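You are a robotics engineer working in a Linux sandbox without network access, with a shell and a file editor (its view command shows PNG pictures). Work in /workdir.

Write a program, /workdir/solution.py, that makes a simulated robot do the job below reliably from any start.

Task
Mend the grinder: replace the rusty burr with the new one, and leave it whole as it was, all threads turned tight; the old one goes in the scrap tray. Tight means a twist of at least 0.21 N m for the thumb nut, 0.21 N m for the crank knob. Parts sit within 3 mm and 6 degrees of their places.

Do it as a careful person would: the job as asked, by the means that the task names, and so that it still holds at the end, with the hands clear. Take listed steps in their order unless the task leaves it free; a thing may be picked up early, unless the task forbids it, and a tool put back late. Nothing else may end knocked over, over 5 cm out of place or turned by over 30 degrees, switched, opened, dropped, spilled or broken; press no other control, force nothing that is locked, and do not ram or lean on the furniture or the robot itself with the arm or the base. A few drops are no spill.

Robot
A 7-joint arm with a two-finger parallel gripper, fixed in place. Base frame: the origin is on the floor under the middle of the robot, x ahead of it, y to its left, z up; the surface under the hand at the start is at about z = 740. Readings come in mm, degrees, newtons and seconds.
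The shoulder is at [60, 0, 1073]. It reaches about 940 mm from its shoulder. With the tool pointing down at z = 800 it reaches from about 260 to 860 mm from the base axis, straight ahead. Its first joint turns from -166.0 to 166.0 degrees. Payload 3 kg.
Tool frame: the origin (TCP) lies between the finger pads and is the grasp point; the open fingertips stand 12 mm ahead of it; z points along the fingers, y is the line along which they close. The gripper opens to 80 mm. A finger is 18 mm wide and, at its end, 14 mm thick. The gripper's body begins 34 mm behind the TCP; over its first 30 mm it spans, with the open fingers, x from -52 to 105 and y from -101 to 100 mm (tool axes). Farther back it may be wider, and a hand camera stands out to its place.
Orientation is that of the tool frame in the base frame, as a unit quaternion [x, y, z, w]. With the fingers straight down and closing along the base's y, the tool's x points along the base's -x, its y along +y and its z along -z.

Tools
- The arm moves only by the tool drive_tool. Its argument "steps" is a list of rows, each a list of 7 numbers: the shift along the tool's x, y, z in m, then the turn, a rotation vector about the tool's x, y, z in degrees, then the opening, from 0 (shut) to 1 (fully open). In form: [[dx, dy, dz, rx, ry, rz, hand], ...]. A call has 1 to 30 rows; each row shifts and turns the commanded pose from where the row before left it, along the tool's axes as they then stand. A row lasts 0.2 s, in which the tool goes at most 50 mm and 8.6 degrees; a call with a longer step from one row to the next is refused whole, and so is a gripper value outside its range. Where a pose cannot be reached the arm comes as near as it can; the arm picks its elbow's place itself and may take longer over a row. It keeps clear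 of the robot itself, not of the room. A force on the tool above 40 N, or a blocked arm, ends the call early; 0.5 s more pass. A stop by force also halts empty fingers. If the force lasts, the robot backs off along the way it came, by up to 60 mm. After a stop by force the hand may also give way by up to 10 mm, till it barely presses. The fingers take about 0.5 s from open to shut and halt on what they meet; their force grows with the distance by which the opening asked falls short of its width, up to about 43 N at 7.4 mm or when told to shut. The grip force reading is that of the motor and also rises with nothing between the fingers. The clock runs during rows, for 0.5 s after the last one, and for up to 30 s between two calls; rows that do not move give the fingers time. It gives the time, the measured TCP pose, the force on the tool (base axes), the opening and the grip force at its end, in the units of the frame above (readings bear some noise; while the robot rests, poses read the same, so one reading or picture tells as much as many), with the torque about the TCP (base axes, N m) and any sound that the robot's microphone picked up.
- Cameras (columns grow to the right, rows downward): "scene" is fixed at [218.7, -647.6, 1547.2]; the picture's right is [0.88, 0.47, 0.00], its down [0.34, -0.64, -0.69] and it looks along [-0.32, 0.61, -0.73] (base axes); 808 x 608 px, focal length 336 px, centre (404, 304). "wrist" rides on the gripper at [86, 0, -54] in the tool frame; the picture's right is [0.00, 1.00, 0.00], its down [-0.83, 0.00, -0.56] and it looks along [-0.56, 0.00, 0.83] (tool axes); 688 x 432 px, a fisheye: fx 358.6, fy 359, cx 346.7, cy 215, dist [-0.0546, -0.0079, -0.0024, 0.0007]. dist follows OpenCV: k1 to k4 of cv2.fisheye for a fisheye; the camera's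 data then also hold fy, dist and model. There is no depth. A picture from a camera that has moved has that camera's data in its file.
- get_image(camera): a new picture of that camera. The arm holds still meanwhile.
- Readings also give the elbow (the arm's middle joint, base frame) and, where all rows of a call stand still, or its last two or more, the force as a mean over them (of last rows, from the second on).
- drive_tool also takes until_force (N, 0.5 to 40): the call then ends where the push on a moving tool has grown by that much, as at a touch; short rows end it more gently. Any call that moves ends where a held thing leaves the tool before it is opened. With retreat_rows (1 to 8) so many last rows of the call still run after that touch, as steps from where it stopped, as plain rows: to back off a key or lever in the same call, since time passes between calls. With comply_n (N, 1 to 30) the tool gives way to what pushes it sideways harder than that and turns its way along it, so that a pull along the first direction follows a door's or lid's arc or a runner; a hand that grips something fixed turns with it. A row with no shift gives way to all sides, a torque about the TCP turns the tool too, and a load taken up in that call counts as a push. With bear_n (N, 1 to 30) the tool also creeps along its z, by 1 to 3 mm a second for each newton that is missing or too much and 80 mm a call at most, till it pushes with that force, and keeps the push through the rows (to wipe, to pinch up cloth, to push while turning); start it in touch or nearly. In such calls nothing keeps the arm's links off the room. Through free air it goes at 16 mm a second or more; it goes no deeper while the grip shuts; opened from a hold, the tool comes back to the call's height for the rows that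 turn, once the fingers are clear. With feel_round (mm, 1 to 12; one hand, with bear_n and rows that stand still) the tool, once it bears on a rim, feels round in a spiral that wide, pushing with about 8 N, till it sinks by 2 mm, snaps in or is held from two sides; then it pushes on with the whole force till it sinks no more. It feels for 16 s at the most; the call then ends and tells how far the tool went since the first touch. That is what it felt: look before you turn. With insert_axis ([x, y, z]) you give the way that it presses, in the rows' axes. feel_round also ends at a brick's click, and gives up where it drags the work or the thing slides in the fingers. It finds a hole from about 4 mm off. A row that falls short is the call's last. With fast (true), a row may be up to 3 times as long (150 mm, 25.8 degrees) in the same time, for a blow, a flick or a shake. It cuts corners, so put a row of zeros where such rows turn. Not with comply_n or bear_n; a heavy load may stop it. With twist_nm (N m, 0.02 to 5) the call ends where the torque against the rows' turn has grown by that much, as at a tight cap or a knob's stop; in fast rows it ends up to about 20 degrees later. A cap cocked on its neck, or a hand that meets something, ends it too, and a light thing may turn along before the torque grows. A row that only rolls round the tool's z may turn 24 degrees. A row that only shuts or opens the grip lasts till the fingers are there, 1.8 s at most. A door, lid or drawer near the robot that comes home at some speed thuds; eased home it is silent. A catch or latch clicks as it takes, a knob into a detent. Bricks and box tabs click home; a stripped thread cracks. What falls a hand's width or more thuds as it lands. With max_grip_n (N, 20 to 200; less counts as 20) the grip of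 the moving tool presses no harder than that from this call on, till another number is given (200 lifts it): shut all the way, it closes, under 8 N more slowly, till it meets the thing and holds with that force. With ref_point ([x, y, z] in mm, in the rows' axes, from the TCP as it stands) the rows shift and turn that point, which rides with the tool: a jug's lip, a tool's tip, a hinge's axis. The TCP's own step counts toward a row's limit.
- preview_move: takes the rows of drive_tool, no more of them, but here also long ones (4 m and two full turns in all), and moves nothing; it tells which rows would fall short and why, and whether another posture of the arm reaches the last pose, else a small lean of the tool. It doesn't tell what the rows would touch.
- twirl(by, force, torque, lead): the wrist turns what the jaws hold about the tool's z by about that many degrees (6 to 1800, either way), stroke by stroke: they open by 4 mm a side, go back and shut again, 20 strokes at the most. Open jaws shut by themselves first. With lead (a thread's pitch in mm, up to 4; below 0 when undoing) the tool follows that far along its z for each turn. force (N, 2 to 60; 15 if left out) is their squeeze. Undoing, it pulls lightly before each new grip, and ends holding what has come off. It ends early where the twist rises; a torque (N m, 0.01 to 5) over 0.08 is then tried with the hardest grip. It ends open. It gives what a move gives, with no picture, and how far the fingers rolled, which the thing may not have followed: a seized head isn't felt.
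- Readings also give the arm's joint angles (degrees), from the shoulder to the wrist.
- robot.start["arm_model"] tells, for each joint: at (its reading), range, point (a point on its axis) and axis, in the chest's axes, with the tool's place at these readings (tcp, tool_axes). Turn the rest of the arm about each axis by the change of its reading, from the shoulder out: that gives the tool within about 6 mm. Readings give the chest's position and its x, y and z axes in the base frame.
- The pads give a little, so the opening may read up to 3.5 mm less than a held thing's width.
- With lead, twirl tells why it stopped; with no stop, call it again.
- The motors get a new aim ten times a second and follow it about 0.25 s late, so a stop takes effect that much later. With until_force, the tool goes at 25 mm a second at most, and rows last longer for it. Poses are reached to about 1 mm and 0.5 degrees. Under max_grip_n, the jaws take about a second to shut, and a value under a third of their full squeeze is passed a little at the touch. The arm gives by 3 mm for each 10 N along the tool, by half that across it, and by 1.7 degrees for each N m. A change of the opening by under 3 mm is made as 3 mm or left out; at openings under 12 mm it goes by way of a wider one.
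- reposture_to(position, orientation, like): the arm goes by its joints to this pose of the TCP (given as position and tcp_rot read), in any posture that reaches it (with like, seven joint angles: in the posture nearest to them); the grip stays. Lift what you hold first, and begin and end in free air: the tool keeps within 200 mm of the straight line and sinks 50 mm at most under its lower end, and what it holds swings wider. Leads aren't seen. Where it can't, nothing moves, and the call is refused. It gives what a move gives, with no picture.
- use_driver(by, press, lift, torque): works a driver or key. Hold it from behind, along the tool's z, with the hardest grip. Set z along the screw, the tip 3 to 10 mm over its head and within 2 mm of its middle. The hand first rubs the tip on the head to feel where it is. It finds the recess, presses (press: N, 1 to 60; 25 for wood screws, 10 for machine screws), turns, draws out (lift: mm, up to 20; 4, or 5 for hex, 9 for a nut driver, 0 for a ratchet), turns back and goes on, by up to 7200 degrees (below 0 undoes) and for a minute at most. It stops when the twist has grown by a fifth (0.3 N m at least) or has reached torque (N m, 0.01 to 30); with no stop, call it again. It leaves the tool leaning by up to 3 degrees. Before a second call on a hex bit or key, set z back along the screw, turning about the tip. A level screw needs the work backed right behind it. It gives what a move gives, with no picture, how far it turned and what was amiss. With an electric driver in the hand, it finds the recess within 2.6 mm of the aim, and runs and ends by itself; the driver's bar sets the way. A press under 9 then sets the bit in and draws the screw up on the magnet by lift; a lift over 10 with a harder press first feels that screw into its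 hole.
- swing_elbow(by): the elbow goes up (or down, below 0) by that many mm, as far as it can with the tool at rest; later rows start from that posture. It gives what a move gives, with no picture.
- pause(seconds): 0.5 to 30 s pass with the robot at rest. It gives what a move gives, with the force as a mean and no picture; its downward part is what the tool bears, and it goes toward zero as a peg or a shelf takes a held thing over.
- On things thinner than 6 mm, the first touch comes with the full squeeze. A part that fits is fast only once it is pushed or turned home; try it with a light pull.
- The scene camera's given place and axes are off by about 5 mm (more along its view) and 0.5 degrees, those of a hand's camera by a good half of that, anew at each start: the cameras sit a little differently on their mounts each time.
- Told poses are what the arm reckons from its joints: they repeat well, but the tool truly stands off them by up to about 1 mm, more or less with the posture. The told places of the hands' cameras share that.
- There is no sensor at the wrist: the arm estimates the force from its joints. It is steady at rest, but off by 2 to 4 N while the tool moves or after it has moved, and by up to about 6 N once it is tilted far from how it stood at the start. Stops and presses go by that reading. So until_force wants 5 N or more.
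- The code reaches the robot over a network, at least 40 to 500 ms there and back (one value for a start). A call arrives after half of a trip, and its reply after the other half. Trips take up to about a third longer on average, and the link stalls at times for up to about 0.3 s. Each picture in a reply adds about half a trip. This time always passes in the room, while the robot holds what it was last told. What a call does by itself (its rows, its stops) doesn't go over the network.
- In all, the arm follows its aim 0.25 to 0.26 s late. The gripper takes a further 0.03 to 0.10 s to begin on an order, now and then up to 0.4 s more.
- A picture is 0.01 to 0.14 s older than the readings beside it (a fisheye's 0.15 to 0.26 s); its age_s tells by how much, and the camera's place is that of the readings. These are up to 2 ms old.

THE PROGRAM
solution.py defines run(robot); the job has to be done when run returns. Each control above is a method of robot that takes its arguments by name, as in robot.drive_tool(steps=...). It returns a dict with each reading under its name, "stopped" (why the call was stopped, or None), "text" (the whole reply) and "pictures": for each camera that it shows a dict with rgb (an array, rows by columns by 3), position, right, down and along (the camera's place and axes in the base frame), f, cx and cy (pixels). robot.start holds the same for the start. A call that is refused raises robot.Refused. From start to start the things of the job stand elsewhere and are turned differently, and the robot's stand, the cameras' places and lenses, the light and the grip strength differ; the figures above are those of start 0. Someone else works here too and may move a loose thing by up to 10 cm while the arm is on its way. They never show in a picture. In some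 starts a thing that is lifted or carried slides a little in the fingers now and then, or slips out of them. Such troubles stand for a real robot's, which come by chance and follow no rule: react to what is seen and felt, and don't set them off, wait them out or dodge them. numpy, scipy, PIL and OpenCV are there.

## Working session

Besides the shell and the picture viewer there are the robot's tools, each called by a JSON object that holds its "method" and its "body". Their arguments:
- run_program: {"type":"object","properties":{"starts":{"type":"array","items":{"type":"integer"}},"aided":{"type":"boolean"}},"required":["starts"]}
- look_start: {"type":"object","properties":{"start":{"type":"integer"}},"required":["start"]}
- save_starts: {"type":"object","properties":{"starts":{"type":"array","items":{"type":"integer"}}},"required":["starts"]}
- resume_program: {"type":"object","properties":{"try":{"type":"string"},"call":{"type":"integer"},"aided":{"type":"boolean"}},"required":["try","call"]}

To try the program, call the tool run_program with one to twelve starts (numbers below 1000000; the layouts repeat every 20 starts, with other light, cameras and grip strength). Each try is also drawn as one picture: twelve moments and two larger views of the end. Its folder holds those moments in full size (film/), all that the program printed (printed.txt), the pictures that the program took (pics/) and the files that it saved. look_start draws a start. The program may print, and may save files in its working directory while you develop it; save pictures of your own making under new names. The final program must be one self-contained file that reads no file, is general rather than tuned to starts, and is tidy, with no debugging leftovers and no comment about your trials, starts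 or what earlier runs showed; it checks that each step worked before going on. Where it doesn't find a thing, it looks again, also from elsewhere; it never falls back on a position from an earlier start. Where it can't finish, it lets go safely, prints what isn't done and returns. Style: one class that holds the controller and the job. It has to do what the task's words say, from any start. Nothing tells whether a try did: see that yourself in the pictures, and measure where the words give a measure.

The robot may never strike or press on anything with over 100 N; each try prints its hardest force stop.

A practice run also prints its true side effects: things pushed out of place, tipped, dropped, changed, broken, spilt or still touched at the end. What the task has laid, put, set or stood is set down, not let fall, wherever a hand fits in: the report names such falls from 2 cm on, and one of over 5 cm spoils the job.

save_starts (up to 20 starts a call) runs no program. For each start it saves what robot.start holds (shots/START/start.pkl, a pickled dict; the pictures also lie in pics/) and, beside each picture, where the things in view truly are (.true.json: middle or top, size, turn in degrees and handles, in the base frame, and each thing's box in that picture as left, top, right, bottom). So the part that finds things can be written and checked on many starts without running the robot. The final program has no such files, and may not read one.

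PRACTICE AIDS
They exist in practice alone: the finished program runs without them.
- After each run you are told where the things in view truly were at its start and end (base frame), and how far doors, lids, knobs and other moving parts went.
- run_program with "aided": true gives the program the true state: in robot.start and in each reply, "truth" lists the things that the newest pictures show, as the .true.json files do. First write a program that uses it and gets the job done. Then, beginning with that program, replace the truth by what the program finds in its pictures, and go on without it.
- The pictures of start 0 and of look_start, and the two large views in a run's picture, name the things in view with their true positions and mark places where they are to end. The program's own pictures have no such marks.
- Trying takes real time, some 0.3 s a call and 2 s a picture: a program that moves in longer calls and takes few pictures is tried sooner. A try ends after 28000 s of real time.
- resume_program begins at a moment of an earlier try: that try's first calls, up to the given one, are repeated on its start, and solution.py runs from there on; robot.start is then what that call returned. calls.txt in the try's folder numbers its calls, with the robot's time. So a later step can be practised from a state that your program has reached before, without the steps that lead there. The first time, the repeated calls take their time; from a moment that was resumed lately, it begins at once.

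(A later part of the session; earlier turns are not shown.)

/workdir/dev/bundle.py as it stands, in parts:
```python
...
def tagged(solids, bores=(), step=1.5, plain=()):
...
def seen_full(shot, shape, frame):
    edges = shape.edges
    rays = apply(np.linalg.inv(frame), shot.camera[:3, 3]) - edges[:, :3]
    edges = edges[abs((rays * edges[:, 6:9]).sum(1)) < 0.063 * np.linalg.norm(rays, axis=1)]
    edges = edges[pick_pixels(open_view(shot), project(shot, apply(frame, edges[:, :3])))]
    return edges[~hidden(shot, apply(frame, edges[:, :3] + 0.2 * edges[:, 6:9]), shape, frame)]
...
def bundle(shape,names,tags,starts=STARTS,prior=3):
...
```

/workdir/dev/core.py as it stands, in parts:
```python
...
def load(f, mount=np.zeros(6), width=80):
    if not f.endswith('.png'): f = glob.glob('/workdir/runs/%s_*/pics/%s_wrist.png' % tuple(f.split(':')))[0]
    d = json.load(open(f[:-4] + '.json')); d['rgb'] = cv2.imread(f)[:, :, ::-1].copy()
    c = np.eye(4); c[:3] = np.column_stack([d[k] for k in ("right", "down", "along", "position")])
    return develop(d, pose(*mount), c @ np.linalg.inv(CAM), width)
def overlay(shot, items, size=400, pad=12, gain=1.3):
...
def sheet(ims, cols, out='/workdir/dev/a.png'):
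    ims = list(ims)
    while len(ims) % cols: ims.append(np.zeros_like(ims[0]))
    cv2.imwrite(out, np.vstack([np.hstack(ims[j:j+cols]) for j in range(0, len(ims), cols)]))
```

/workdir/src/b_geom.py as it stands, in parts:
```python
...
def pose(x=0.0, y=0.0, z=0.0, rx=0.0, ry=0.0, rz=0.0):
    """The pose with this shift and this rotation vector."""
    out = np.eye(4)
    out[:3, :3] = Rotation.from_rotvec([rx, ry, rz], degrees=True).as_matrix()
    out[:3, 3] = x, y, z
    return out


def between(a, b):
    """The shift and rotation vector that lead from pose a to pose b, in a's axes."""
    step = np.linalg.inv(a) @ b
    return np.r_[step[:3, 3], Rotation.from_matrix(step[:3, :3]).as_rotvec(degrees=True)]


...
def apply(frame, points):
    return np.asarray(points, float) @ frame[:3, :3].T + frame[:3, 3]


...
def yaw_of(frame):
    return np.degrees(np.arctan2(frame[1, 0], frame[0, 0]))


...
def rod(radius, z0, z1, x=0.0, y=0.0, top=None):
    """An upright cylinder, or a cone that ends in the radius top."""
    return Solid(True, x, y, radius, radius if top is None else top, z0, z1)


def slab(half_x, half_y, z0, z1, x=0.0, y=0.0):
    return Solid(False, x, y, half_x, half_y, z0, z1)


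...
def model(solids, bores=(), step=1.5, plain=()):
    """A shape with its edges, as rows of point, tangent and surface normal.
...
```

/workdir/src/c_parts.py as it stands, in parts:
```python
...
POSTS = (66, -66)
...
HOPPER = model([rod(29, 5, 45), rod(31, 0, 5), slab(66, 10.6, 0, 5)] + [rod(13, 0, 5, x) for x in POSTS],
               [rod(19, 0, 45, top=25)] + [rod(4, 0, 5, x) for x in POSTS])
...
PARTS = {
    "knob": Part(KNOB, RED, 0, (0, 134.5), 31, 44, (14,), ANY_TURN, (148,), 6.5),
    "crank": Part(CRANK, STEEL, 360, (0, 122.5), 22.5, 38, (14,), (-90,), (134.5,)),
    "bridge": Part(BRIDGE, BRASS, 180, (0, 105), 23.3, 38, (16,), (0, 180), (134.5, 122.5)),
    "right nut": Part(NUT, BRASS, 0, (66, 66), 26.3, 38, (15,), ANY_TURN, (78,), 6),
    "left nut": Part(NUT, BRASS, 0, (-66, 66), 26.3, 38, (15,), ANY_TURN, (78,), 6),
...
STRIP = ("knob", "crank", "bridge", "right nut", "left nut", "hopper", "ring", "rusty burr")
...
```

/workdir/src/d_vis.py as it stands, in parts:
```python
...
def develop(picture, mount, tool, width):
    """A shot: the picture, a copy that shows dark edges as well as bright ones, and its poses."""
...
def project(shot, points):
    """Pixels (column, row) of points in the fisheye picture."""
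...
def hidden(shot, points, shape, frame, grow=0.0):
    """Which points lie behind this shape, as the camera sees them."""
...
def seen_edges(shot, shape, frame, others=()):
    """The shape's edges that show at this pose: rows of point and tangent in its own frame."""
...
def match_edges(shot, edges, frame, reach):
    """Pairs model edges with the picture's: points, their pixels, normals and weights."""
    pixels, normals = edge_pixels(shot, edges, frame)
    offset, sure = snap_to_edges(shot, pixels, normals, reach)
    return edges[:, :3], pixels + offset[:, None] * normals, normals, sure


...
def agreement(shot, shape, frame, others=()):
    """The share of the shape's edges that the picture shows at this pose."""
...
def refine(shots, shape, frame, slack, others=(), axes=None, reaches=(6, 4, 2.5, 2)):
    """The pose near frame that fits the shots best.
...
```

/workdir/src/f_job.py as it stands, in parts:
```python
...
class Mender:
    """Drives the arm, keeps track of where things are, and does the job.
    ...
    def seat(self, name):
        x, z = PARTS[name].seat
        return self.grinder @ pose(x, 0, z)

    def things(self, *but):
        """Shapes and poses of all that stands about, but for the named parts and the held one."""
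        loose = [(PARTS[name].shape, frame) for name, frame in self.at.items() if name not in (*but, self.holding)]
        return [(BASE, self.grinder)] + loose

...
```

```bash
cd /workdir; grep -v press runs/016_start0/log.txt | cut -c1-170 | head -70; for s in 5 13; do echo; grep -v press runs/016_start$s/log.txt | sed -n '/take_off (.hopper/,/rusty burr F/p' | cut -c1-170; done
```

```text
  #4 swing [58.1, -19.6, -19.4, 136.9, -7.1, 62.0, -2.3]
  #8 swing [62.6, 3.7, -24.0, 112.9, 1.6, 63.4, -97.1]
  #12 swing [58.5, 19.9, -20.6, 105.4, 8.2, 56.3, -175.6]
  #16 swing [52.8, 24.8, -18.4, 103.5, 9.7, 53.2, -105.2]
  #22 swing [69.8, 19.4, -32.0, 114.3, 13.0, 49.7, -14.3]
  #26 swing [61.5, 23.9, -20.0, 105.1, 10.1, 52.9, 81.9]
  spot tray False [0.5  0.48 0.48 0.47 0.47 0.46] 
  spot tray True [0.72 0.72 0.72 0.72 0.71 0.71] 
  spot new burr True [0.57 0.56 0.46 0.43 0.4  0.4 ] ERR [189.1 330.3   0.1] yaw 83.1/-158.0 tilt 0.0/0
survey mount [ 0.74 -2.61 -0.3  -0.02  0.   -0.11] [549.47 408.35 739.93   0.03  -0.03 -44.83] ERR [-0.6 -0.7  0.4] yaw -44.8/-45.0 tilt 0.0/0
== take_off ('knob',) #32 t=58 cpu=15
  #34 confirm knob True [0.68] [ -1.   0. 135.] ERR [-1.4  0.3  1.3] yaw -44.8/-45.0 tilt 0.0/0
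  #37 confirm knob True [0.61] [ -1.   0. 136.] ERR [-1.5  0.4  1.6] yaw -44.8/-45.0 tilt 0.0/0
  #52 hold [1.14 0.02] [0.65 0.73] 0.73 w 30.7 ERR [-0.4  0.3  1.3] yaw -147.4/37.0 tilt 0.2/0
  #54 swing [14.5, 25.5, 17.4, 138.2, -24.0, 18.8, -152.4]
  #56 hold [1.12 2.38] [0.28 0.78] 0.77 w 30.7 ERR [-1.7  0.3  0.3] yaw -153.5/33.0 tilt 2.8/1
  #61 confirm knob True [0.63] [  20. -159.    1.] ERR [-0.2 -0.3  0.6] yaw -152.9/33.0 tilt 0.0/0
== take_off ('crank',) #61 t=156 cpu=16
  #64 confirm crank True [0.68] [  0.  -1. 123.] ERR [-1.1 -1.2  1.2] yaw -44.6/-45.0 tilt 0.0/0
  #67 confirm crank True [0.67] [  0.  -1. 123.] ERR [-1.2 -1.   1. ] yaw -44.6/-45.0 tilt 0.0/0
  #69 closed 22.5 43.4 [637.  40. 878. 186.   0.] [ 32.  30.   8. 107.  -6.  44.  -2.]
  #72 hold [1.14 0.1 ] [0.76 0.75] 0.75 w 22.5 ERR [-0.3  0.   1. ] yaw -44.5/-45.0 tilt 0.1/0
  #74 hold [0.18 0.07] [0.76 0.79] 0.82 w 22.5 ERR [-0.7  0.5  0.7] yaw -62.1/-62.0 tilt 0.3/0
  #79 confirm crank True [0.73] [ 160. -120.    0.] ERR [-0.7 -0.2  0.4] yaw -62.1/-62.0 tilt 0.0/0
== take_off ('bridge',) #79 t=187 cpu=18
  #81 swing [23.5, 27.2, 22.2, 107.1, -13.7, 48.4, -82.0]
  #83 confirm bridge True [0.85] [  0.   0. 106.] ERR [-0.3 -0.4  0.3] yaw -44.1/-45.0 tilt 0.0/0
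  #86 confirm bridge True [0.88] [  0.   0. 105.] ERR [-0.3 -0.4  0.2] yaw -44.0/-45.0 tilt 0.0/0
  #88 closed 23.3 43.2 [638.  40. 862. 276.   0.] [ 21.  33.  20. 107. -16.  43. -86.]
  #91 hold [0.55 0.  ] [0.84 0.89] 0.9 w 23.3 ERR [-0.5  0.   0.7] yaw -44.7/-45.0 tilt 0.0/0
  #93 swing [45.8, 32.7, 10.7, 121.8, -13.5, 26.5, -86.7]
  #95 hold [0.43 0.03] [0.84 0.87] 0.87 w 23.3 ERR [-0.9 -0.5  0.4] yaw -27.3/-27.0 tilt 0.3/0
  #100 confirm bridge True [0.9] [-179.  -79.    0.] ERR [-0.5  0.1 -0.3] yaw -28.5/-27.0 tilt 0.0/0
== take_off ('right nut',) #100 t=220 cpu=19
  #102 confirm right nut True [0.87] [66.  0. 66.] ERR [-0.8 -0.  -0.7] yaw -44.8/-45.0 tilt 0.0/0
  #105 confirm right nut True [0.89] [66.  0. 67.] ERR [-0.7 -0.2  0.1] yaw -44.8/-45.0 tilt 0.0/0
  #140 hold [0.56 0.01] [0.83 0.9 ] 0.89 w 25.2 ERR [0.9 0.3 0.7] yaw 5.0/-21.0 tilt 0.1/0
  #142 swing [27.9, 26.2, 16.5, 136.2, -22.0, 19.6, -131.1]
  #144 hold [0.32 0.07] [0.66 0.77] 0.77 w 25.2 ERR [-0.1  0.6  1.3] yaw 16.7/-7.0 tilt 0.3/0
  #149 confirm right nut True [0.72] [ -79. -141.    1.] ERR [-0.1 -0.4  1.5] yaw 18.1/-7.0 tilt 0.0/0
== take_off ('left nut',) #149 t=346 cpu=20
  #152 confirm left nut True [0.82] [-66.   0.  66.] ERR [-0.5 -0.  -0.6] yaw -44.8/-45.0 tilt 0.0/0
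  #155 confirm left nut True [0.8] [-66.   0.  66.] ERR [-0.5  0.2 -0.1] yaw -44.8/-45.0 tilt 0.0/0
  #197 hold [0.31 0.03] [0.73 0.8 ] 0.8 w 25.2 ERR [-1.  -0.8  0.7] yaw -1.9/25.0 tilt 0.1/0
  #199 hold [0.77 0.03] [0.75 0.82] 0.83 w 25.2 ERR [-0.5 -1.   0.2] yaw -10.7/18.0 tilt 0.2/0
  #204 confirm left nut True [0.79] [-160.    0.    0.] ERR [-0.5 -0.7  0.6] yaw -9.1/18.0 tilt 0.0/0
== take_off ('hopper',) #204 t=493 cpu=21
  #207 confirm hopper True [0.58] [-0. -0. 61.] ERR [-0.8 -0.5  1.3] yaw -45.1/-45.0 tilt 0.0/0
  #210 confirm hopper True [0.59] [-0.  0. 61.] ERR [-0.7 -0.4  1.8] yaw -44.8/-45.0 tilt 0.0/0
  #212 closed 55.6 42.9 [633.  40. 843.  20.  55.] [ 26.  31.  13. 117. 141.  23.  18.]
  #215 hold [1.36 1.93] [0.66 0.8 ] 0.8 w 55.6 ERR [-1.3 -0.5  1.5] yaw -45.9/-45.0 tilt 2.1/0
  #217 hold [0.21 0.1 ] [0.76 0.77] 0.77 w 55.6 ERR [-1.6 -0.3  1.1] yaw -29.0/-28.0 tilt 0.4/2
  #222 confirm hopper True [0.83] [ 120. -220.    2.] ERR [-1.3 -0.1  2. ] yaw -28.5/-29.0 tilt 0.0/0
== take_off ('ring',) #222 t=527 cpu=23
  #224 confirm ring True [0.95] [-1.  0. 35.] ERR [-0.9 -0.2  0.6] yaw -44.8/-45.0 tilt 0.0/0
  #227 confirm ring True [0.8] [-0.  0. 35.] ERR [-0.8 -0.3  0.8] yaw -44.8/-45.0 tilt 0.0/0
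  #229 closed 56.9 42.9 [633.  40. 804.  20.  55.] [ 26.  36.  13. 115. 144.  25.  13.]
  #232 hold [1.49 4.24] [0.57 0.76] 0.76 w 56.9 ERR [-1.  -0.9  0.9] yaw -43.8/-45.0 tilt 4.3/0
  #234 hold [0.64 0.02] [0.72 0.71] 0.72 w 56.9 ERR [ 0.6 -0.9  0.6] yaw 34.9/36.0 tilt 0.4/4
  #239 confirm ring True [0.85] [-180. -201.    2.] ERR [-0.8 -0.8  1.3] yaw 35.6/36.0 tilt 0.0/0
== take_off ('rusty burr',) #239 t=558 cpu=25
  #241 confirm rusty burr False [0.12] [-0.  0. 38.] ERR [-0.6 -0.7 -0.1] yaw -44.8/-45.0 tilt 0.0/0
Traceback (most recent call last):
  File "solution.py", line 1140, in run
    try: m.work()
         ~~~~~~^^
  File "solution.py", line 1072, in work
    self.take_off(name)
    ~~~~~~~~~~~~~^^^^^^
  File "solution.py", line 1119, in g

== take_off ('hopper',) #195 t=549 cpu=24
  #198 confirm hopper True [0.61] [ 0. -0. 61.] ERR [-0.3 -0.5  1. ] yaw -89.8/-90.0 tilt 0.3/0
  #201 confirm hopper True [0.57] [ 0.  0. 61.] ERR [-0.  -0.5  1. ] yaw -90.1/-90.0 tilt 0.3/0
  #203 closed 56.6 42.0 [524. -11. 843.  20.  55.] [-24.  18.   9. 139. 146.  32.  13.]
  #206 hold [0.33 0.05] [0.73 0.7 ] 0.71 w 56.6 ERR [-0.   0.3  0.1] yaw -90.0/-90.0 tilt 0.3/0
  #208 hold [0.43 0.09] [0.69 0.66] 0.72 w 56.6 ERR [-0.1 -0.   0.6] yaw -84.7/-85.0 tilt 0.1/0
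  #213 confirm hopper True [0.81] [ 261. -100.   -0.] ERR [-0.1 -0.6  1.1] yaw -84.8/-85.0 tilt 0.0/0
== take_off ('ring',) #213 t=589 cpu=26
  #215 confirm ring True [0.95] [-0.  0. 34.] ERR [ 0.1 -0.4  0.1] yaw -90.0/-90.0 tilt 0.3/0
  #218 confirm ring True [0.76] [-0.  0. 34.] ERR [ 0.1 -0.4 -0. ] yaw -90.0/-90.0 tilt 0.3/0
  #220 closed 56.9 42.1 [524. -11. 803.  20.  55.] [-23.  24.   8. 137. 148.  37.   8.]
  #223 hold [0.5  0.19] [0.62 0.73] 0.74 w 56.9 ERR [ 0.2  0.3 -0.4] yaw -91.5/-90.0 tilt 0.1/0
  #225 hold [1.8  4.34] [0.54 0.7 ] 0.71 w 56.9 ERR [-1.  -0.5  1. ] yaw -52.1/-50.0 tilt 4.4/0
  #230 confirm ring True [0.86] [ -60. -139.    0.] ERR [-0.1 -0.2  0.4] yaw -51.4/-51.0 tilt 0.0/0
== take_off ('rusty burr',) #230 t=625 cpu=28
  #232 confirm rusty burr False [0.05] [-0.  0. 38.] ERR [-0.3 -0.5 -0.4] yaw -90.0/-90.0 tilt 0.3/0

== take_off ('hopper',) #211 t=582 cpu=46
  #214 confirm hopper True [0.57] [-0. -0. 60.] ERR [ 0.6 -0.2  0.8] yaw -0.3/0.0 tilt 0.1/0
  #217 confirm hopper True [0.62] [-0. -0. 60.] ERR [ 0.5 -0.2  0.8] yaw 0.1/0.0 tilt 0.1/0
  #219 closed 56.6 40.1 [688.  78. 842.  20.  55.] [ 68.  38.  11. 105. 134.  18.  26.]
  #222 hold [1.61 2.06] [0.64 0.64] 0.77 w 56.6 ERR [ 0.1 -0.9  0.9] yaw -1.5/0.0 tilt 2.3/0
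  #224 hold [0.1  0.24] [0.71 0.75] 0.75 w 56.6 ERR [ 0.8 -0.6  0.2] yaw -3.4/-2.0 tilt 0.3/2
  #229 confirm hopper True [0.83] [ 101. -240.    0.] ERR [ 0.2 -0.2  1. ] yaw -2.2/-2.0 tilt 0.0/0
== take_off ('ring',) #229 t=619 cpu=48
  #231 confirm ring True [0.9] [ 0. -0. 34.] ERR [ 0.6 -0.1 -0.2] yaw -0.0/0.0 tilt 0.1/0
  #234 confirm ring True [0.88] [-0. -0. 34.] ERR [ 0.5 -0.2  0. ] yaw -0.0/0.0 tilt 0.1/0
  #236 closed 56.9 40.2 [688.  78. 803.  20.  55.] [ 67.  42.  11. 102. 138.  21.  20.]
  #239 hold [1.24 3.34] [0.52 0.64] 0.65 w 56.9 ERR [ 0.3 -0.8  0.1] yaw -3.1/0.0 tilt 3.5/0
  #241 hold [0.25 0.12] [0.68 0.69] 0.69 w 56.9 ERR [ 0.1 -0.6 -0. ] yaw 26.9/29.0 tilt 0.1/4
  #246 confirm ring True [0.87] [-159. -220.   -0.] ERR [ 0.4 -0.1  0.3] yaw 25.0/28.0 tilt 0.0/0
== take_off ('rusty burr',) #246 t=650 cpu=50
  #248 confirm rusty burr False [0.13] [ 0.  0. 38.] ERR [ 0.6 -0.  -0.1] yaw -0.0/0.0 tilt 0.1/0
```

```bash
cd /workdir && cat > dev/rec.py <<'EOF'
__name__='x'
exec(open('/workdir/dev/bundle.py').read())
for f in ('e_arm','f_job'): exec(open(f'/workdir/src/{f}.py').read())
_C={}
def recs(run):
    if run not in _C:
        a,b=run.split('.'); _C[run]=pickle.load(open(f'/workdir/runs/{int(a):03d}_start{b}/rec.pkl','rb'))
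    return _C[run]
def state(run,n):
    R=recs(run); r=[x for x in R['rec'] if x['n']==n][0]; a,b=run.split('.')
    f=f'/workdir/runs/{int(a):03d}_start{b}/pics/{n:03d}_wrist'
    d=json.load(open(f+'.json')); d['rgb']=cv2.imread(f+'.png')[:,:,::-1].copy()
    m=Mender.__new__(Mender); last=R['rec'][-1]
    m.__dict__.update(tool=r['tool'],aim=r['tool'],mount=last['mount'],at=dict(r['at']),grinder=last['grinder'],holding=r['holding'],held=r['held'],bare=R['bare'],backdrop=R['backdrop'],bench_hue=R['hue'],shoulder=R['shoulder'],reading=dict(width=r['width']),truth=r['truth'])
    if not m.at: m.at={k:m.seat(k) for k in STRIP}
    return m,develop(d,m.mount,r['tool'],r['width'])
TN = {'knob': 'crank knob', 'crank': 'grinder crank', 'bridge': 'bearing bridge', 'right nut': 'thumb nut', 'left nut': 'thumb nut', 'hopper': 'grinder hopper', 'ring': 'ring burr', 'tray': 'scrap tray'}
def partfit(solids,bores,plain,items,reach=5):
    shape,names=tagged(solids,bores,plain=plain); n=len(names); pl=shape._replace(edges=shape.edges[:,:9])
    H=np.zeros((2*n,2*n)); b=np.zeros(2*n); W=np.zeros(n); N=np.zeros(n); res=[]
    for s,fr,slack,others in items:
        if len(seen_full(s,shape,fr))<30: continue
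        slack=np.array(slack); F=refine([s],pl,fr,slack,others); e=seen_full(s,shape,F)
        for o,p in others: e=e[~hidden(s,apply(F,e[:,:3]),o,p,0.6)]
        if len(e)<20: continue
        mt=match_edges(s,e[:,:6],F,reach)
        err=lambda fr,dd=0: ((project(s,apply(fr,e[:,:3]+dd))-mt[1])*mt[2]).sum(1)
        r=err(F); w=np.sqrt(mt[3]/(1+(r/(reach/3))**2)); A=np.array([(err(F@pose(*0.01*np.eye(6)[i]))-r)/0.01 for i in range(6)]).T*w[:,None]
        g=e[:,9].astype(int); B=np.zeros((len(e),2*n)); k=np.arange(len(e))
        for j,dd in enumerate((e[:,10:13],np.array([0,0,1.]))): B[k,2*g+j]=(err(F,0.01*dd)-r)/0.01*w
        P=np.linalg.inv(A.T@A+np.diag(1/slack**2)); H+=B.T@B-B.T@A@P@A.T@B; b+=B.T@(r*w)-B.T@A@P@(A.T@(r*w)+between(fr,F)/slack**2)
        np.add.at(W,g,w*w); np.add.at(N,g,1); res.append((s,pl,F,others,between(fr,F)))
    x=-np.linalg.solve(H+0.5*np.eye(2*n),b)
    for i,nm in enumerate(names):
        if N[i]>0: print('%-40s n%5d sure %.2f'%(nm,N[i],W[i]/N[i]),x[2*i:2*i+2])
    return res
EOF
cat > dev/g8.py <<'EOF'
exec(open('dev/rec.py').read())
ims=[]
for run,ns in (('16.0',(215,232,241,56)),('16.5',(206,223,232,213))):
  for n in ns:
    m,s=state(run,n); name=m.holding or ('hopper' if n==213 else 'rusty burr'); F=m.tool@m.held if m.holding else m.at[name]
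    if name!='rusty burr': F=refine([s],PARTS[name].shape,F,[2,2,.1,.01,.01,3],m.things(name))
    ims.append(overlay(s,[(PARTS[name].shape if name!='hopper' else PARTS[name].shape._replace(edges=HOPPER.edges[abs(HOPPER.edges[:,0])<35]),F,m.things(name))],size=380))
sheet(ims,4)
EOF
python3 dev/g8.py
```

```text
Traceback (most recent call last):
  File "/workdir/dev/g8.py", line 5, in <module>
    m,s=state(run,n); name=m.holding or ('hopper' if n==213 else 'rusty burr'); F=m.tool@m.held if m.holding else m.at[name]
        ~~~~~^^^^^^^
  File "<string>", line 12, in state
FileNotFoundError: [Errno 2] No such file or directory: '/workdir/runs/016_start0/pics/215_wrist.json'
```

View /workdir/dev/a.png

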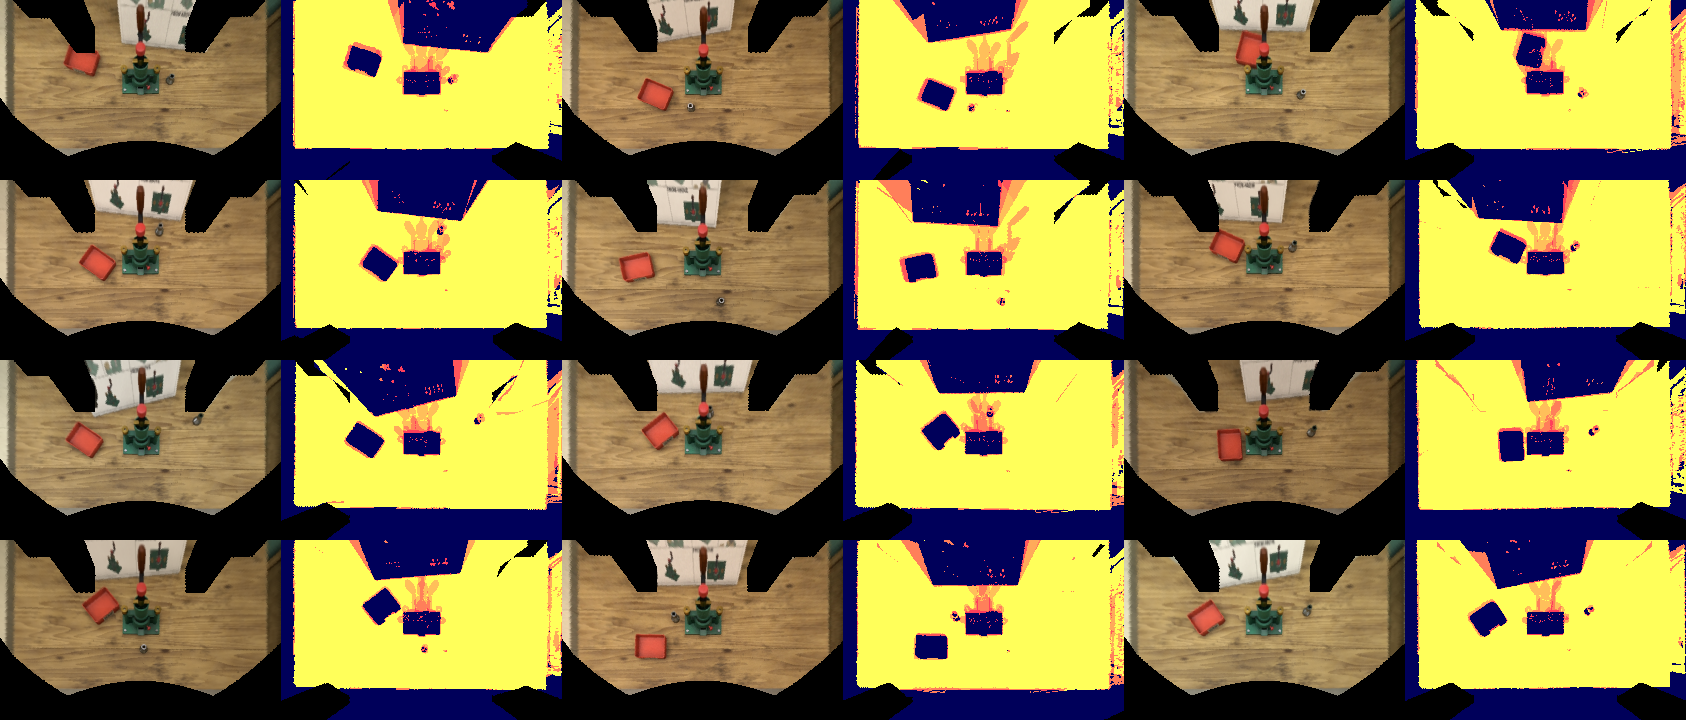

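```bash
cd /workdir && ls runs/016_start0/pics | grep png | tr '\n' ' '; python3 -c "
import pickle; print([r['n'] for r in pickle.load(open('runs/016_start0/rec.pkl','rb'))['rec']])"; head -5 runs/016_start0/calls.txt | cut -c1-100; du -sh runs/016_start0; df -h /workdir | tail -1
```

```text
000_scene.png 000_wrist.png 002_wrist.png 007_wrist.png 012_wrist.png 017_wrist.png 022_wrist.png 025_wrist.png 030_wrist.png 035_wrist.png 038_wrist.png 040_wrist.png 043_wrist.png 046_wrist.png 069_wrist.png 074_wrist.png 080_wrist.png 084_wrist.png 087_wrist.png 093_wrist.png 095_wrist.png 101_wrist.png 106_wrist.png 109_wrist.png 115_wrist.png 119_wrist.png 125_wrist.png 127_wrist.png 131_wrist.png 172_wrist.png 177_wrist.png 182_wrist.png 185_wrist.png 189_wrist.png 236_wrist.png 238_wrist.png 243_wrist.png 247_wrist.png 250_wrist.png 255_wrist.png 257_wrist.png 263_wrist.png 265_wrist.png 268_wrist.png 273_wrist.png 275_wrist.png 281_wrist.png 283_wrist.png [2, 6, 10, 14, 18, 20, 24, 28, 30, 32, 34, 37, 52, 56, 61, 64, 67, 72, 74, 79, 83, 86, 91, 95, 100, 102, 105, 140, 144, 149, 152, 155, 197, 199, 204, 207, 210, 215, 217, 222, 224, 227, 232, 234, 239, 241]
1 4.0 s drive_tool
2 4.1 s get_image
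3 9.9 s drive_tool
4 10.8 s swing_elbow
5 12.0 s drive_tool
27M	runs/016_start0
/dev/vda        252G  1.9G   80G   3% /
```

```bash
cd /workdir && python3 - <<'EOF'
s=open('dev/rec.py').read()
s=s.replace("""f=f'/workdir/runs/{int(a):03d}_start{b}/pics/{n:03d}_wrist'""","""fs=sorted(glob.glob(f'/workdir/runs/{int(a):03d}_start{b}/pics/*_wrist.png'),key=lambda f:int(f.split('/')[-1].split('_')[0])); f=fs[len(fs)-len(R['rec'])+[x['n'] for x in R['rec']].index(n)][:-4]""")
open('dev/rec.py','w').write(s)
EOF
python3 dev/g8.py
```

```text
(no output)
```

View /workdir/dev/a.png

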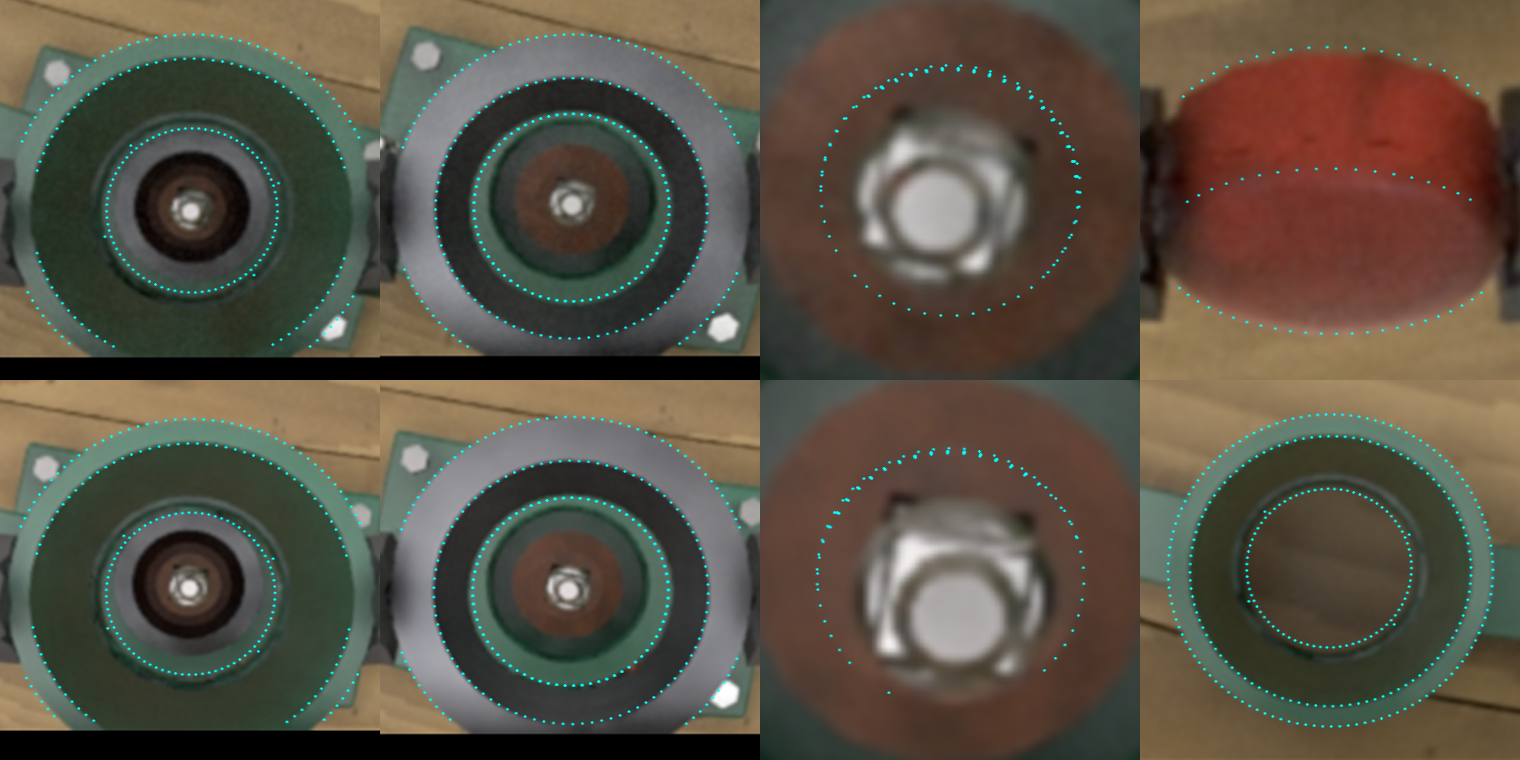

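```bash
cd /workdir && cat >> dev/rec.py <<'EOF'
def views(runs,names,maxd=260,held=True):
    out=[]
    for run in runs:
        prev=None
        for r in recs(run)['rec']:
            for name in names:
                if name not in r['at']: continue
                h=r['holding']==name
                F=r['tool']@r['held'] if h else r['at'][name]
                ts=r['truth'].get(TN.get(name,name),[])
                if not ts or np.linalg.norm(apply(r['tool'],[86,0,-55])-F[:3,3])>maxd: continue
                t=min(ts,key=lambda t:np.linalg.norm(F[:3,3]-t['centre']))
                if t['tilt']>0 or (h and not held): continue
                m,s=state(run,r['n']); F=pose(*F[:3,3],rz=yaw_of(F))
                out.append((s,F,[2,2,.5,.1,.1,4 if PARTS[name].period else .001],m.things(name)))
    return out
EOF
cat > dev/g8.py <<'EOF'
exec(open('dev/rec.py').read())
R=('16.0','16.5','16.13'); ims=[]
def show(res,k=4):
    print(np.array([agreement(s,sh,F,o) for s,sh,F,o,d in res]), np.mean([d for *_,d in res],0))
    for s,sh,F,o,d in res[1::max(1,len(res)//k)][:k]: ims.append(overlay(s,[(sh,F,o)],size=300))
V=views(R,['hopper'],300)
show(partfit([rod(29, 5, 45), rod(31, 0, 5), slab(66, 10.6, 0, 5)] + [rod(13, 0, 5, x) for x in POSTS],[rod(17.7,6,45,top=25),rod(22,0,6,top=17.7)] + [rod(4, 0, 5, x) for x in POSTS],[],V),5)
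V=views(R,['ring'],350)
show(partfit([rod(29, 0, 26)], [rod(18.5, 6, 26, top=21.7), rod(23, 0, 6, top=18.5)],[],V),5)
V=views(R,['knob'],200)
show(partfit([rod(15.3, 5.3, 17.2, top=15)],[],[rod(14.9, 17.2, 19.5, top=5), rod(9, 0, 5.3)],V),5)
sheet(ims,5)
EOF
python3 dev/g8.py
```

```text
Traceback (most recent call last):
  File "/workdir/dev/g8.py", line 7, in <module>
    show(partfit([rod(29, 5, 45), rod(31, 0, 5), slab(66, 10.6, 0, 5)] + [rod(13, 0, 5, x) for x in POSTS],[rod(17.7,6,45,top=25),rod(22,0,6,top=17.7)] + [rod(4, 0, 5, x) for x in POSTS],[],V),5)
         ~~~~~~~^^^^^^^^^^^^^^^^^^^^^^^^^^^^^^^^^^^^^^^^^^^^^^^^^^^^^^^^^^^^^^^^^^^^^^^^^^^^^^^^^^^^^^^^^^^^^^^^^^^^^^^^^^^^^^^^^^^^^^^^^^^^^^^^^^^^^^^^^^^^^^^^^^^^^^^^^^^^^^^^^^^^^^^^^^^^^^^^
  File "<string>", line 22, in partfit
  File "<string>", line 28, in seen_full
TypeError: open_view() missing 1 required positional argument: 'width'
```

View /workdir/dev/a.png

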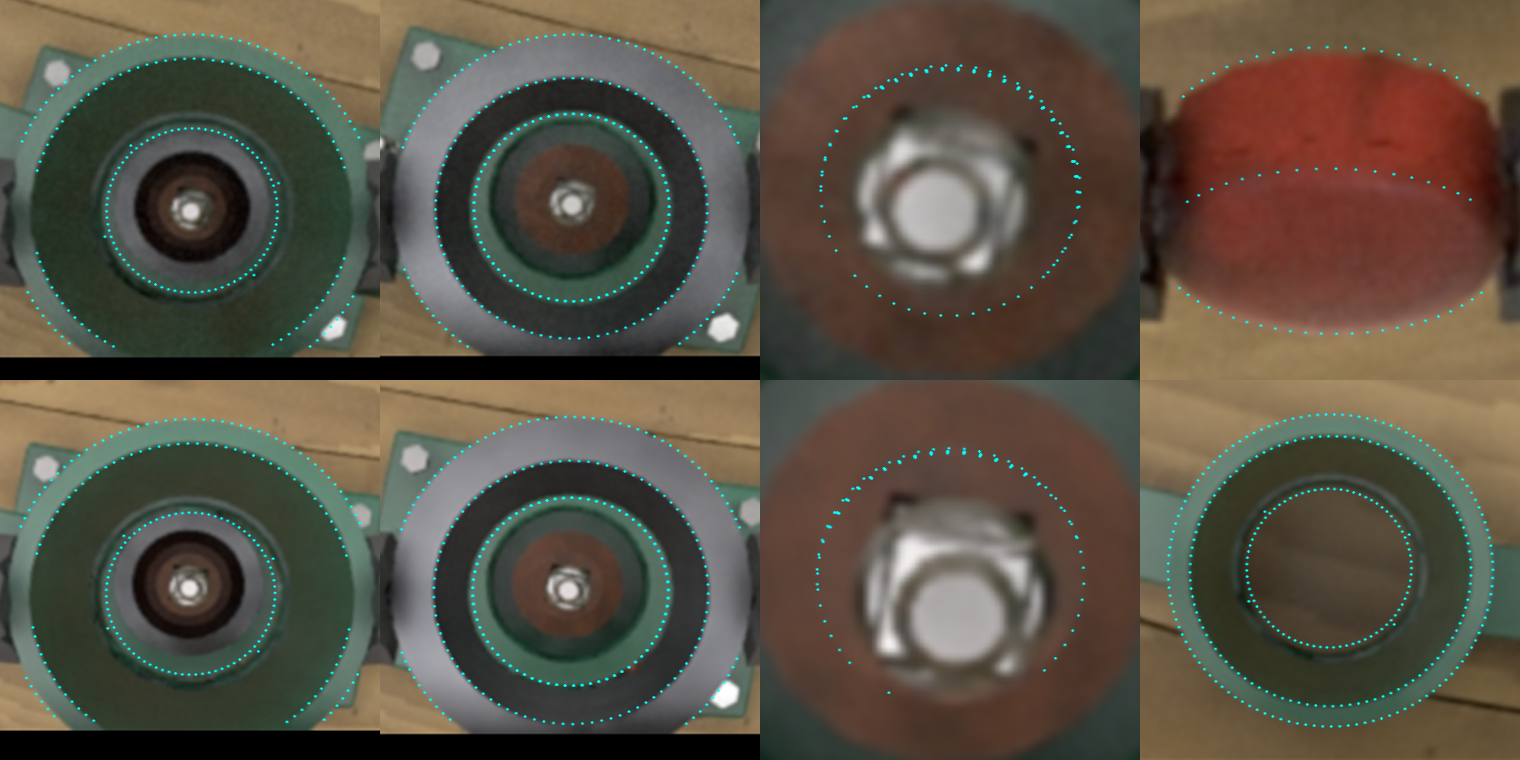

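```bash
cd /workdir && sed -i 's/open_view(shot)/shot.room/' dev/bundle.py && rm dev/a.png && python3 dev/g8.py
```

```text
rim r29.0 z5.0 @0,0                      n 1923 sure 0.19 [1.38 0.35]
rim r29.0 z45.0 @0,0                     n 4086 sure 0.76 [-0.  -0.2]
rim r31.0 z0.0 @0,0                      n 1556 sure 0.75 [-0.08 -0.58]
rim r31.0 z5.0 @0,0                      n 2115 sure 0.59 [0.07 0.37]
y 10.6 z0.0 @0,0                         n  662 sure 0.81 [ 0.1  -0.39]
y 10.6 z5.0 @0,0                         n 2221 sure 0.70 [0.08 0.06]
rim r13.0 z0.0 @66,0                     n  925 sure 0.57 [-0.24 -0.75]
rim r13.0 z5.0 @66,0                     n 1249 sure 0.68 [0.06 0.67]
rim r17.7 z6.0 @0,0                      n 3170 sure 0.24 [ 0.81 -0.72]
rim r25.0 z45.0 @0,0                     n 3479 sure 0.92 [ 0.22 -0.11]
rim r22.0 z0.0 @0,0                      n   29 sure 0.28 [-0.18 -0.46]
rim r4.0 z0.0 @66,0                      n   68 sure 0.69 [ 0.74 -1.55]
rim r4.0 z5.0 @66,0                      n  270 sure 0.86 [0.1  0.51]
wall r29.0-29.0 z5.0-45.0 @0,0           n 5093 sure 0.33 [-0.1   0.01]
wall r31.0-31.0 z0.0-5.0 @0,0            n  597 sure 0.52 [-0.08  0.  ]
wall r13.0-13.0 z0.0-5.0 @66,0           n  462 sure 0.64 [-0.01 -0.01]
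[0.4  0.57 0.61 0.56 0.61 0.64 0.74 0.44 0.52 0.52 0.55 0.47 0.65 0.55 0.49 0.59 0.85 0.51 0.5  0.58 0.69 0.37 0.52 0.65 0.64 0.49 0.6  0.63 0.85 0.45 0.54 0.54 0.6  0.4  0.59 0.58 0.47 0.61 0.52
 0.52 0.62 0.56 0.69 0.29 0.47 0.61 0.4  0.61 0.57 0.7  0.47 0.52 0.53 0.81 0.58 0.41 0.56 0.64 0.55 0.46 0.57 0.49 0.53 0.55 0.69] [-0.    0.05  0.02  0.   -0.01  0.02]
rim r29.0 z26.0 @0,0                     n 1757 sure 0.86 [-0.04 -0.29]
rim r18.5 z6.0 @0,0                      n 1078 sure 0.59 [-1.06  9.79]
rim r21.7 z26.0 @0,0                     n 1414 sure 0.96 [-0.15  0.46]
wall r29.0-29.0 z0.0-26.0 @0,0           n   47 sure 0.80 [-0.06  0.  ]
[0.92 0.85 0.98 0.96 0.72 0.84 0.88 0.84 0.89 0.95 0.92 0.74 0.64 0.86 0.77 0.91 0.89 0.52 0.88] [ 0.11  0.01 -0.22  0.02  0.   -0.  ]
rim r15.3 z5.3 @0,0                      n  584 sure 0.86 [ 0.08 -0.21]
rim r15.0 z17.2 @0,0                     n 1178 sure 0.69 [-0.06 -0.09]
wall r15.3-15.0 z5.3-17.2 @0,0           n  461 sure 0.74 [0.22 0.01]
[0.68 0.71 0.71 0.73 0.85 0.85 0.8  0.79 0.64 0.7  0.73 0.72 0.77 0.87 0.79 0.8  0.69 0.71 0.66 0.74 0.69 0.78 0.75] [-0.11 -0.06  0.07 -0.    0.   -0.  ]
```

```bash
cd /workdir && cat > dev/g8.py <<'EOF'
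exec(open('dev/rec.py').read())
R=('16.0','16.5','16.13'); ims=[]
def scan(name,top,solids,zs,rs,maxd):
    V=views(R,[name],maxd); sh=PARTS[name].shape; e=sh.edges; outer=sh._replace(edges=e[(np.hypot(e[:,0],e[:,1])>21)])
    V=[(s,refine([s],outer,F,np.array(k),o),o) for s,F,k,o in V]
    print(name,rs)
    for z in zs:
        row=[]
        for r in rs:
            m=model(solids,[rod(r,z,top[0],top=top[1]),rod(24,0,z,top=r)]); m=m._replace(edges=m.edges[(abs(m.edges[:,2]-z)<1e-6)&(np.hypot(*m.edges[:,:2].T)<21)][::2])
            row.append(np.sum([agreement(s,m,F,o) for s,F,o in V]))
        print(z,np.array(row))
    for s,F,o in [v for v in V if abs(v[1][2,3]-740)<3 and len(seen_edges(v[0],outer,v[1]))>100][:5]: ims.append(overlay(s,[(outer._replace(edges=outer.edges[abs(outer.edges[:,0])<33][::4]),F,o)],size=300,gain=1.8))
scan('ring',(26,21.6),[rod(29,0,26)],(10,13,16,19,22),np.arange(15.5,18.6,.4),350)
scan('hopper',(45,25.1),[rod(29,0,45)],(1,3,5,8,11),np.arange(17,20.1,.4),220)
sheet(ims,5)
EOF
python3 dev/g8.py
```

```text
ring [15.5 15.9 16.3 16.7 17.1 17.5 17.9 18.3]
10 [ 1.2   1.08  0.71  0.57  1.09  6.15  8.97 12.36]
13 [ 1.07  0.71  1.13  2.66  5.95 10.03 13.18  9.76]
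16 [ 0.99  0.77  1.76  4.77 10.12 13.45 10.46  2.48]
19 [ 0.83  1.02  3.42 10.03 13.48 10.42  3.37  1.84]
22 [ 1.43  2.93 10.14 14.01 10.67  4.84  2.02  0.8 ]
hopper [17.  17.4 17.8 18.2 18.6 19.  19.4 19.8]
1 [ 5.27  4.21  3.71  2.57  1.95  4.52 10.72 16.64]
3 [ 4.35  3.99  3.21  3.    3.23  7.11 14.24 18.53]
5 [ 3.76  3.72  3.37  3.43  5.58 11.83 17.28 20.04]
8 [ 3.07  3.65  5.3   8.67 14.77 18.   17.32 18.64]
11 [ 5.61  6.02  8.61 13.82 17.13 16.47 17.65 18.84]
```

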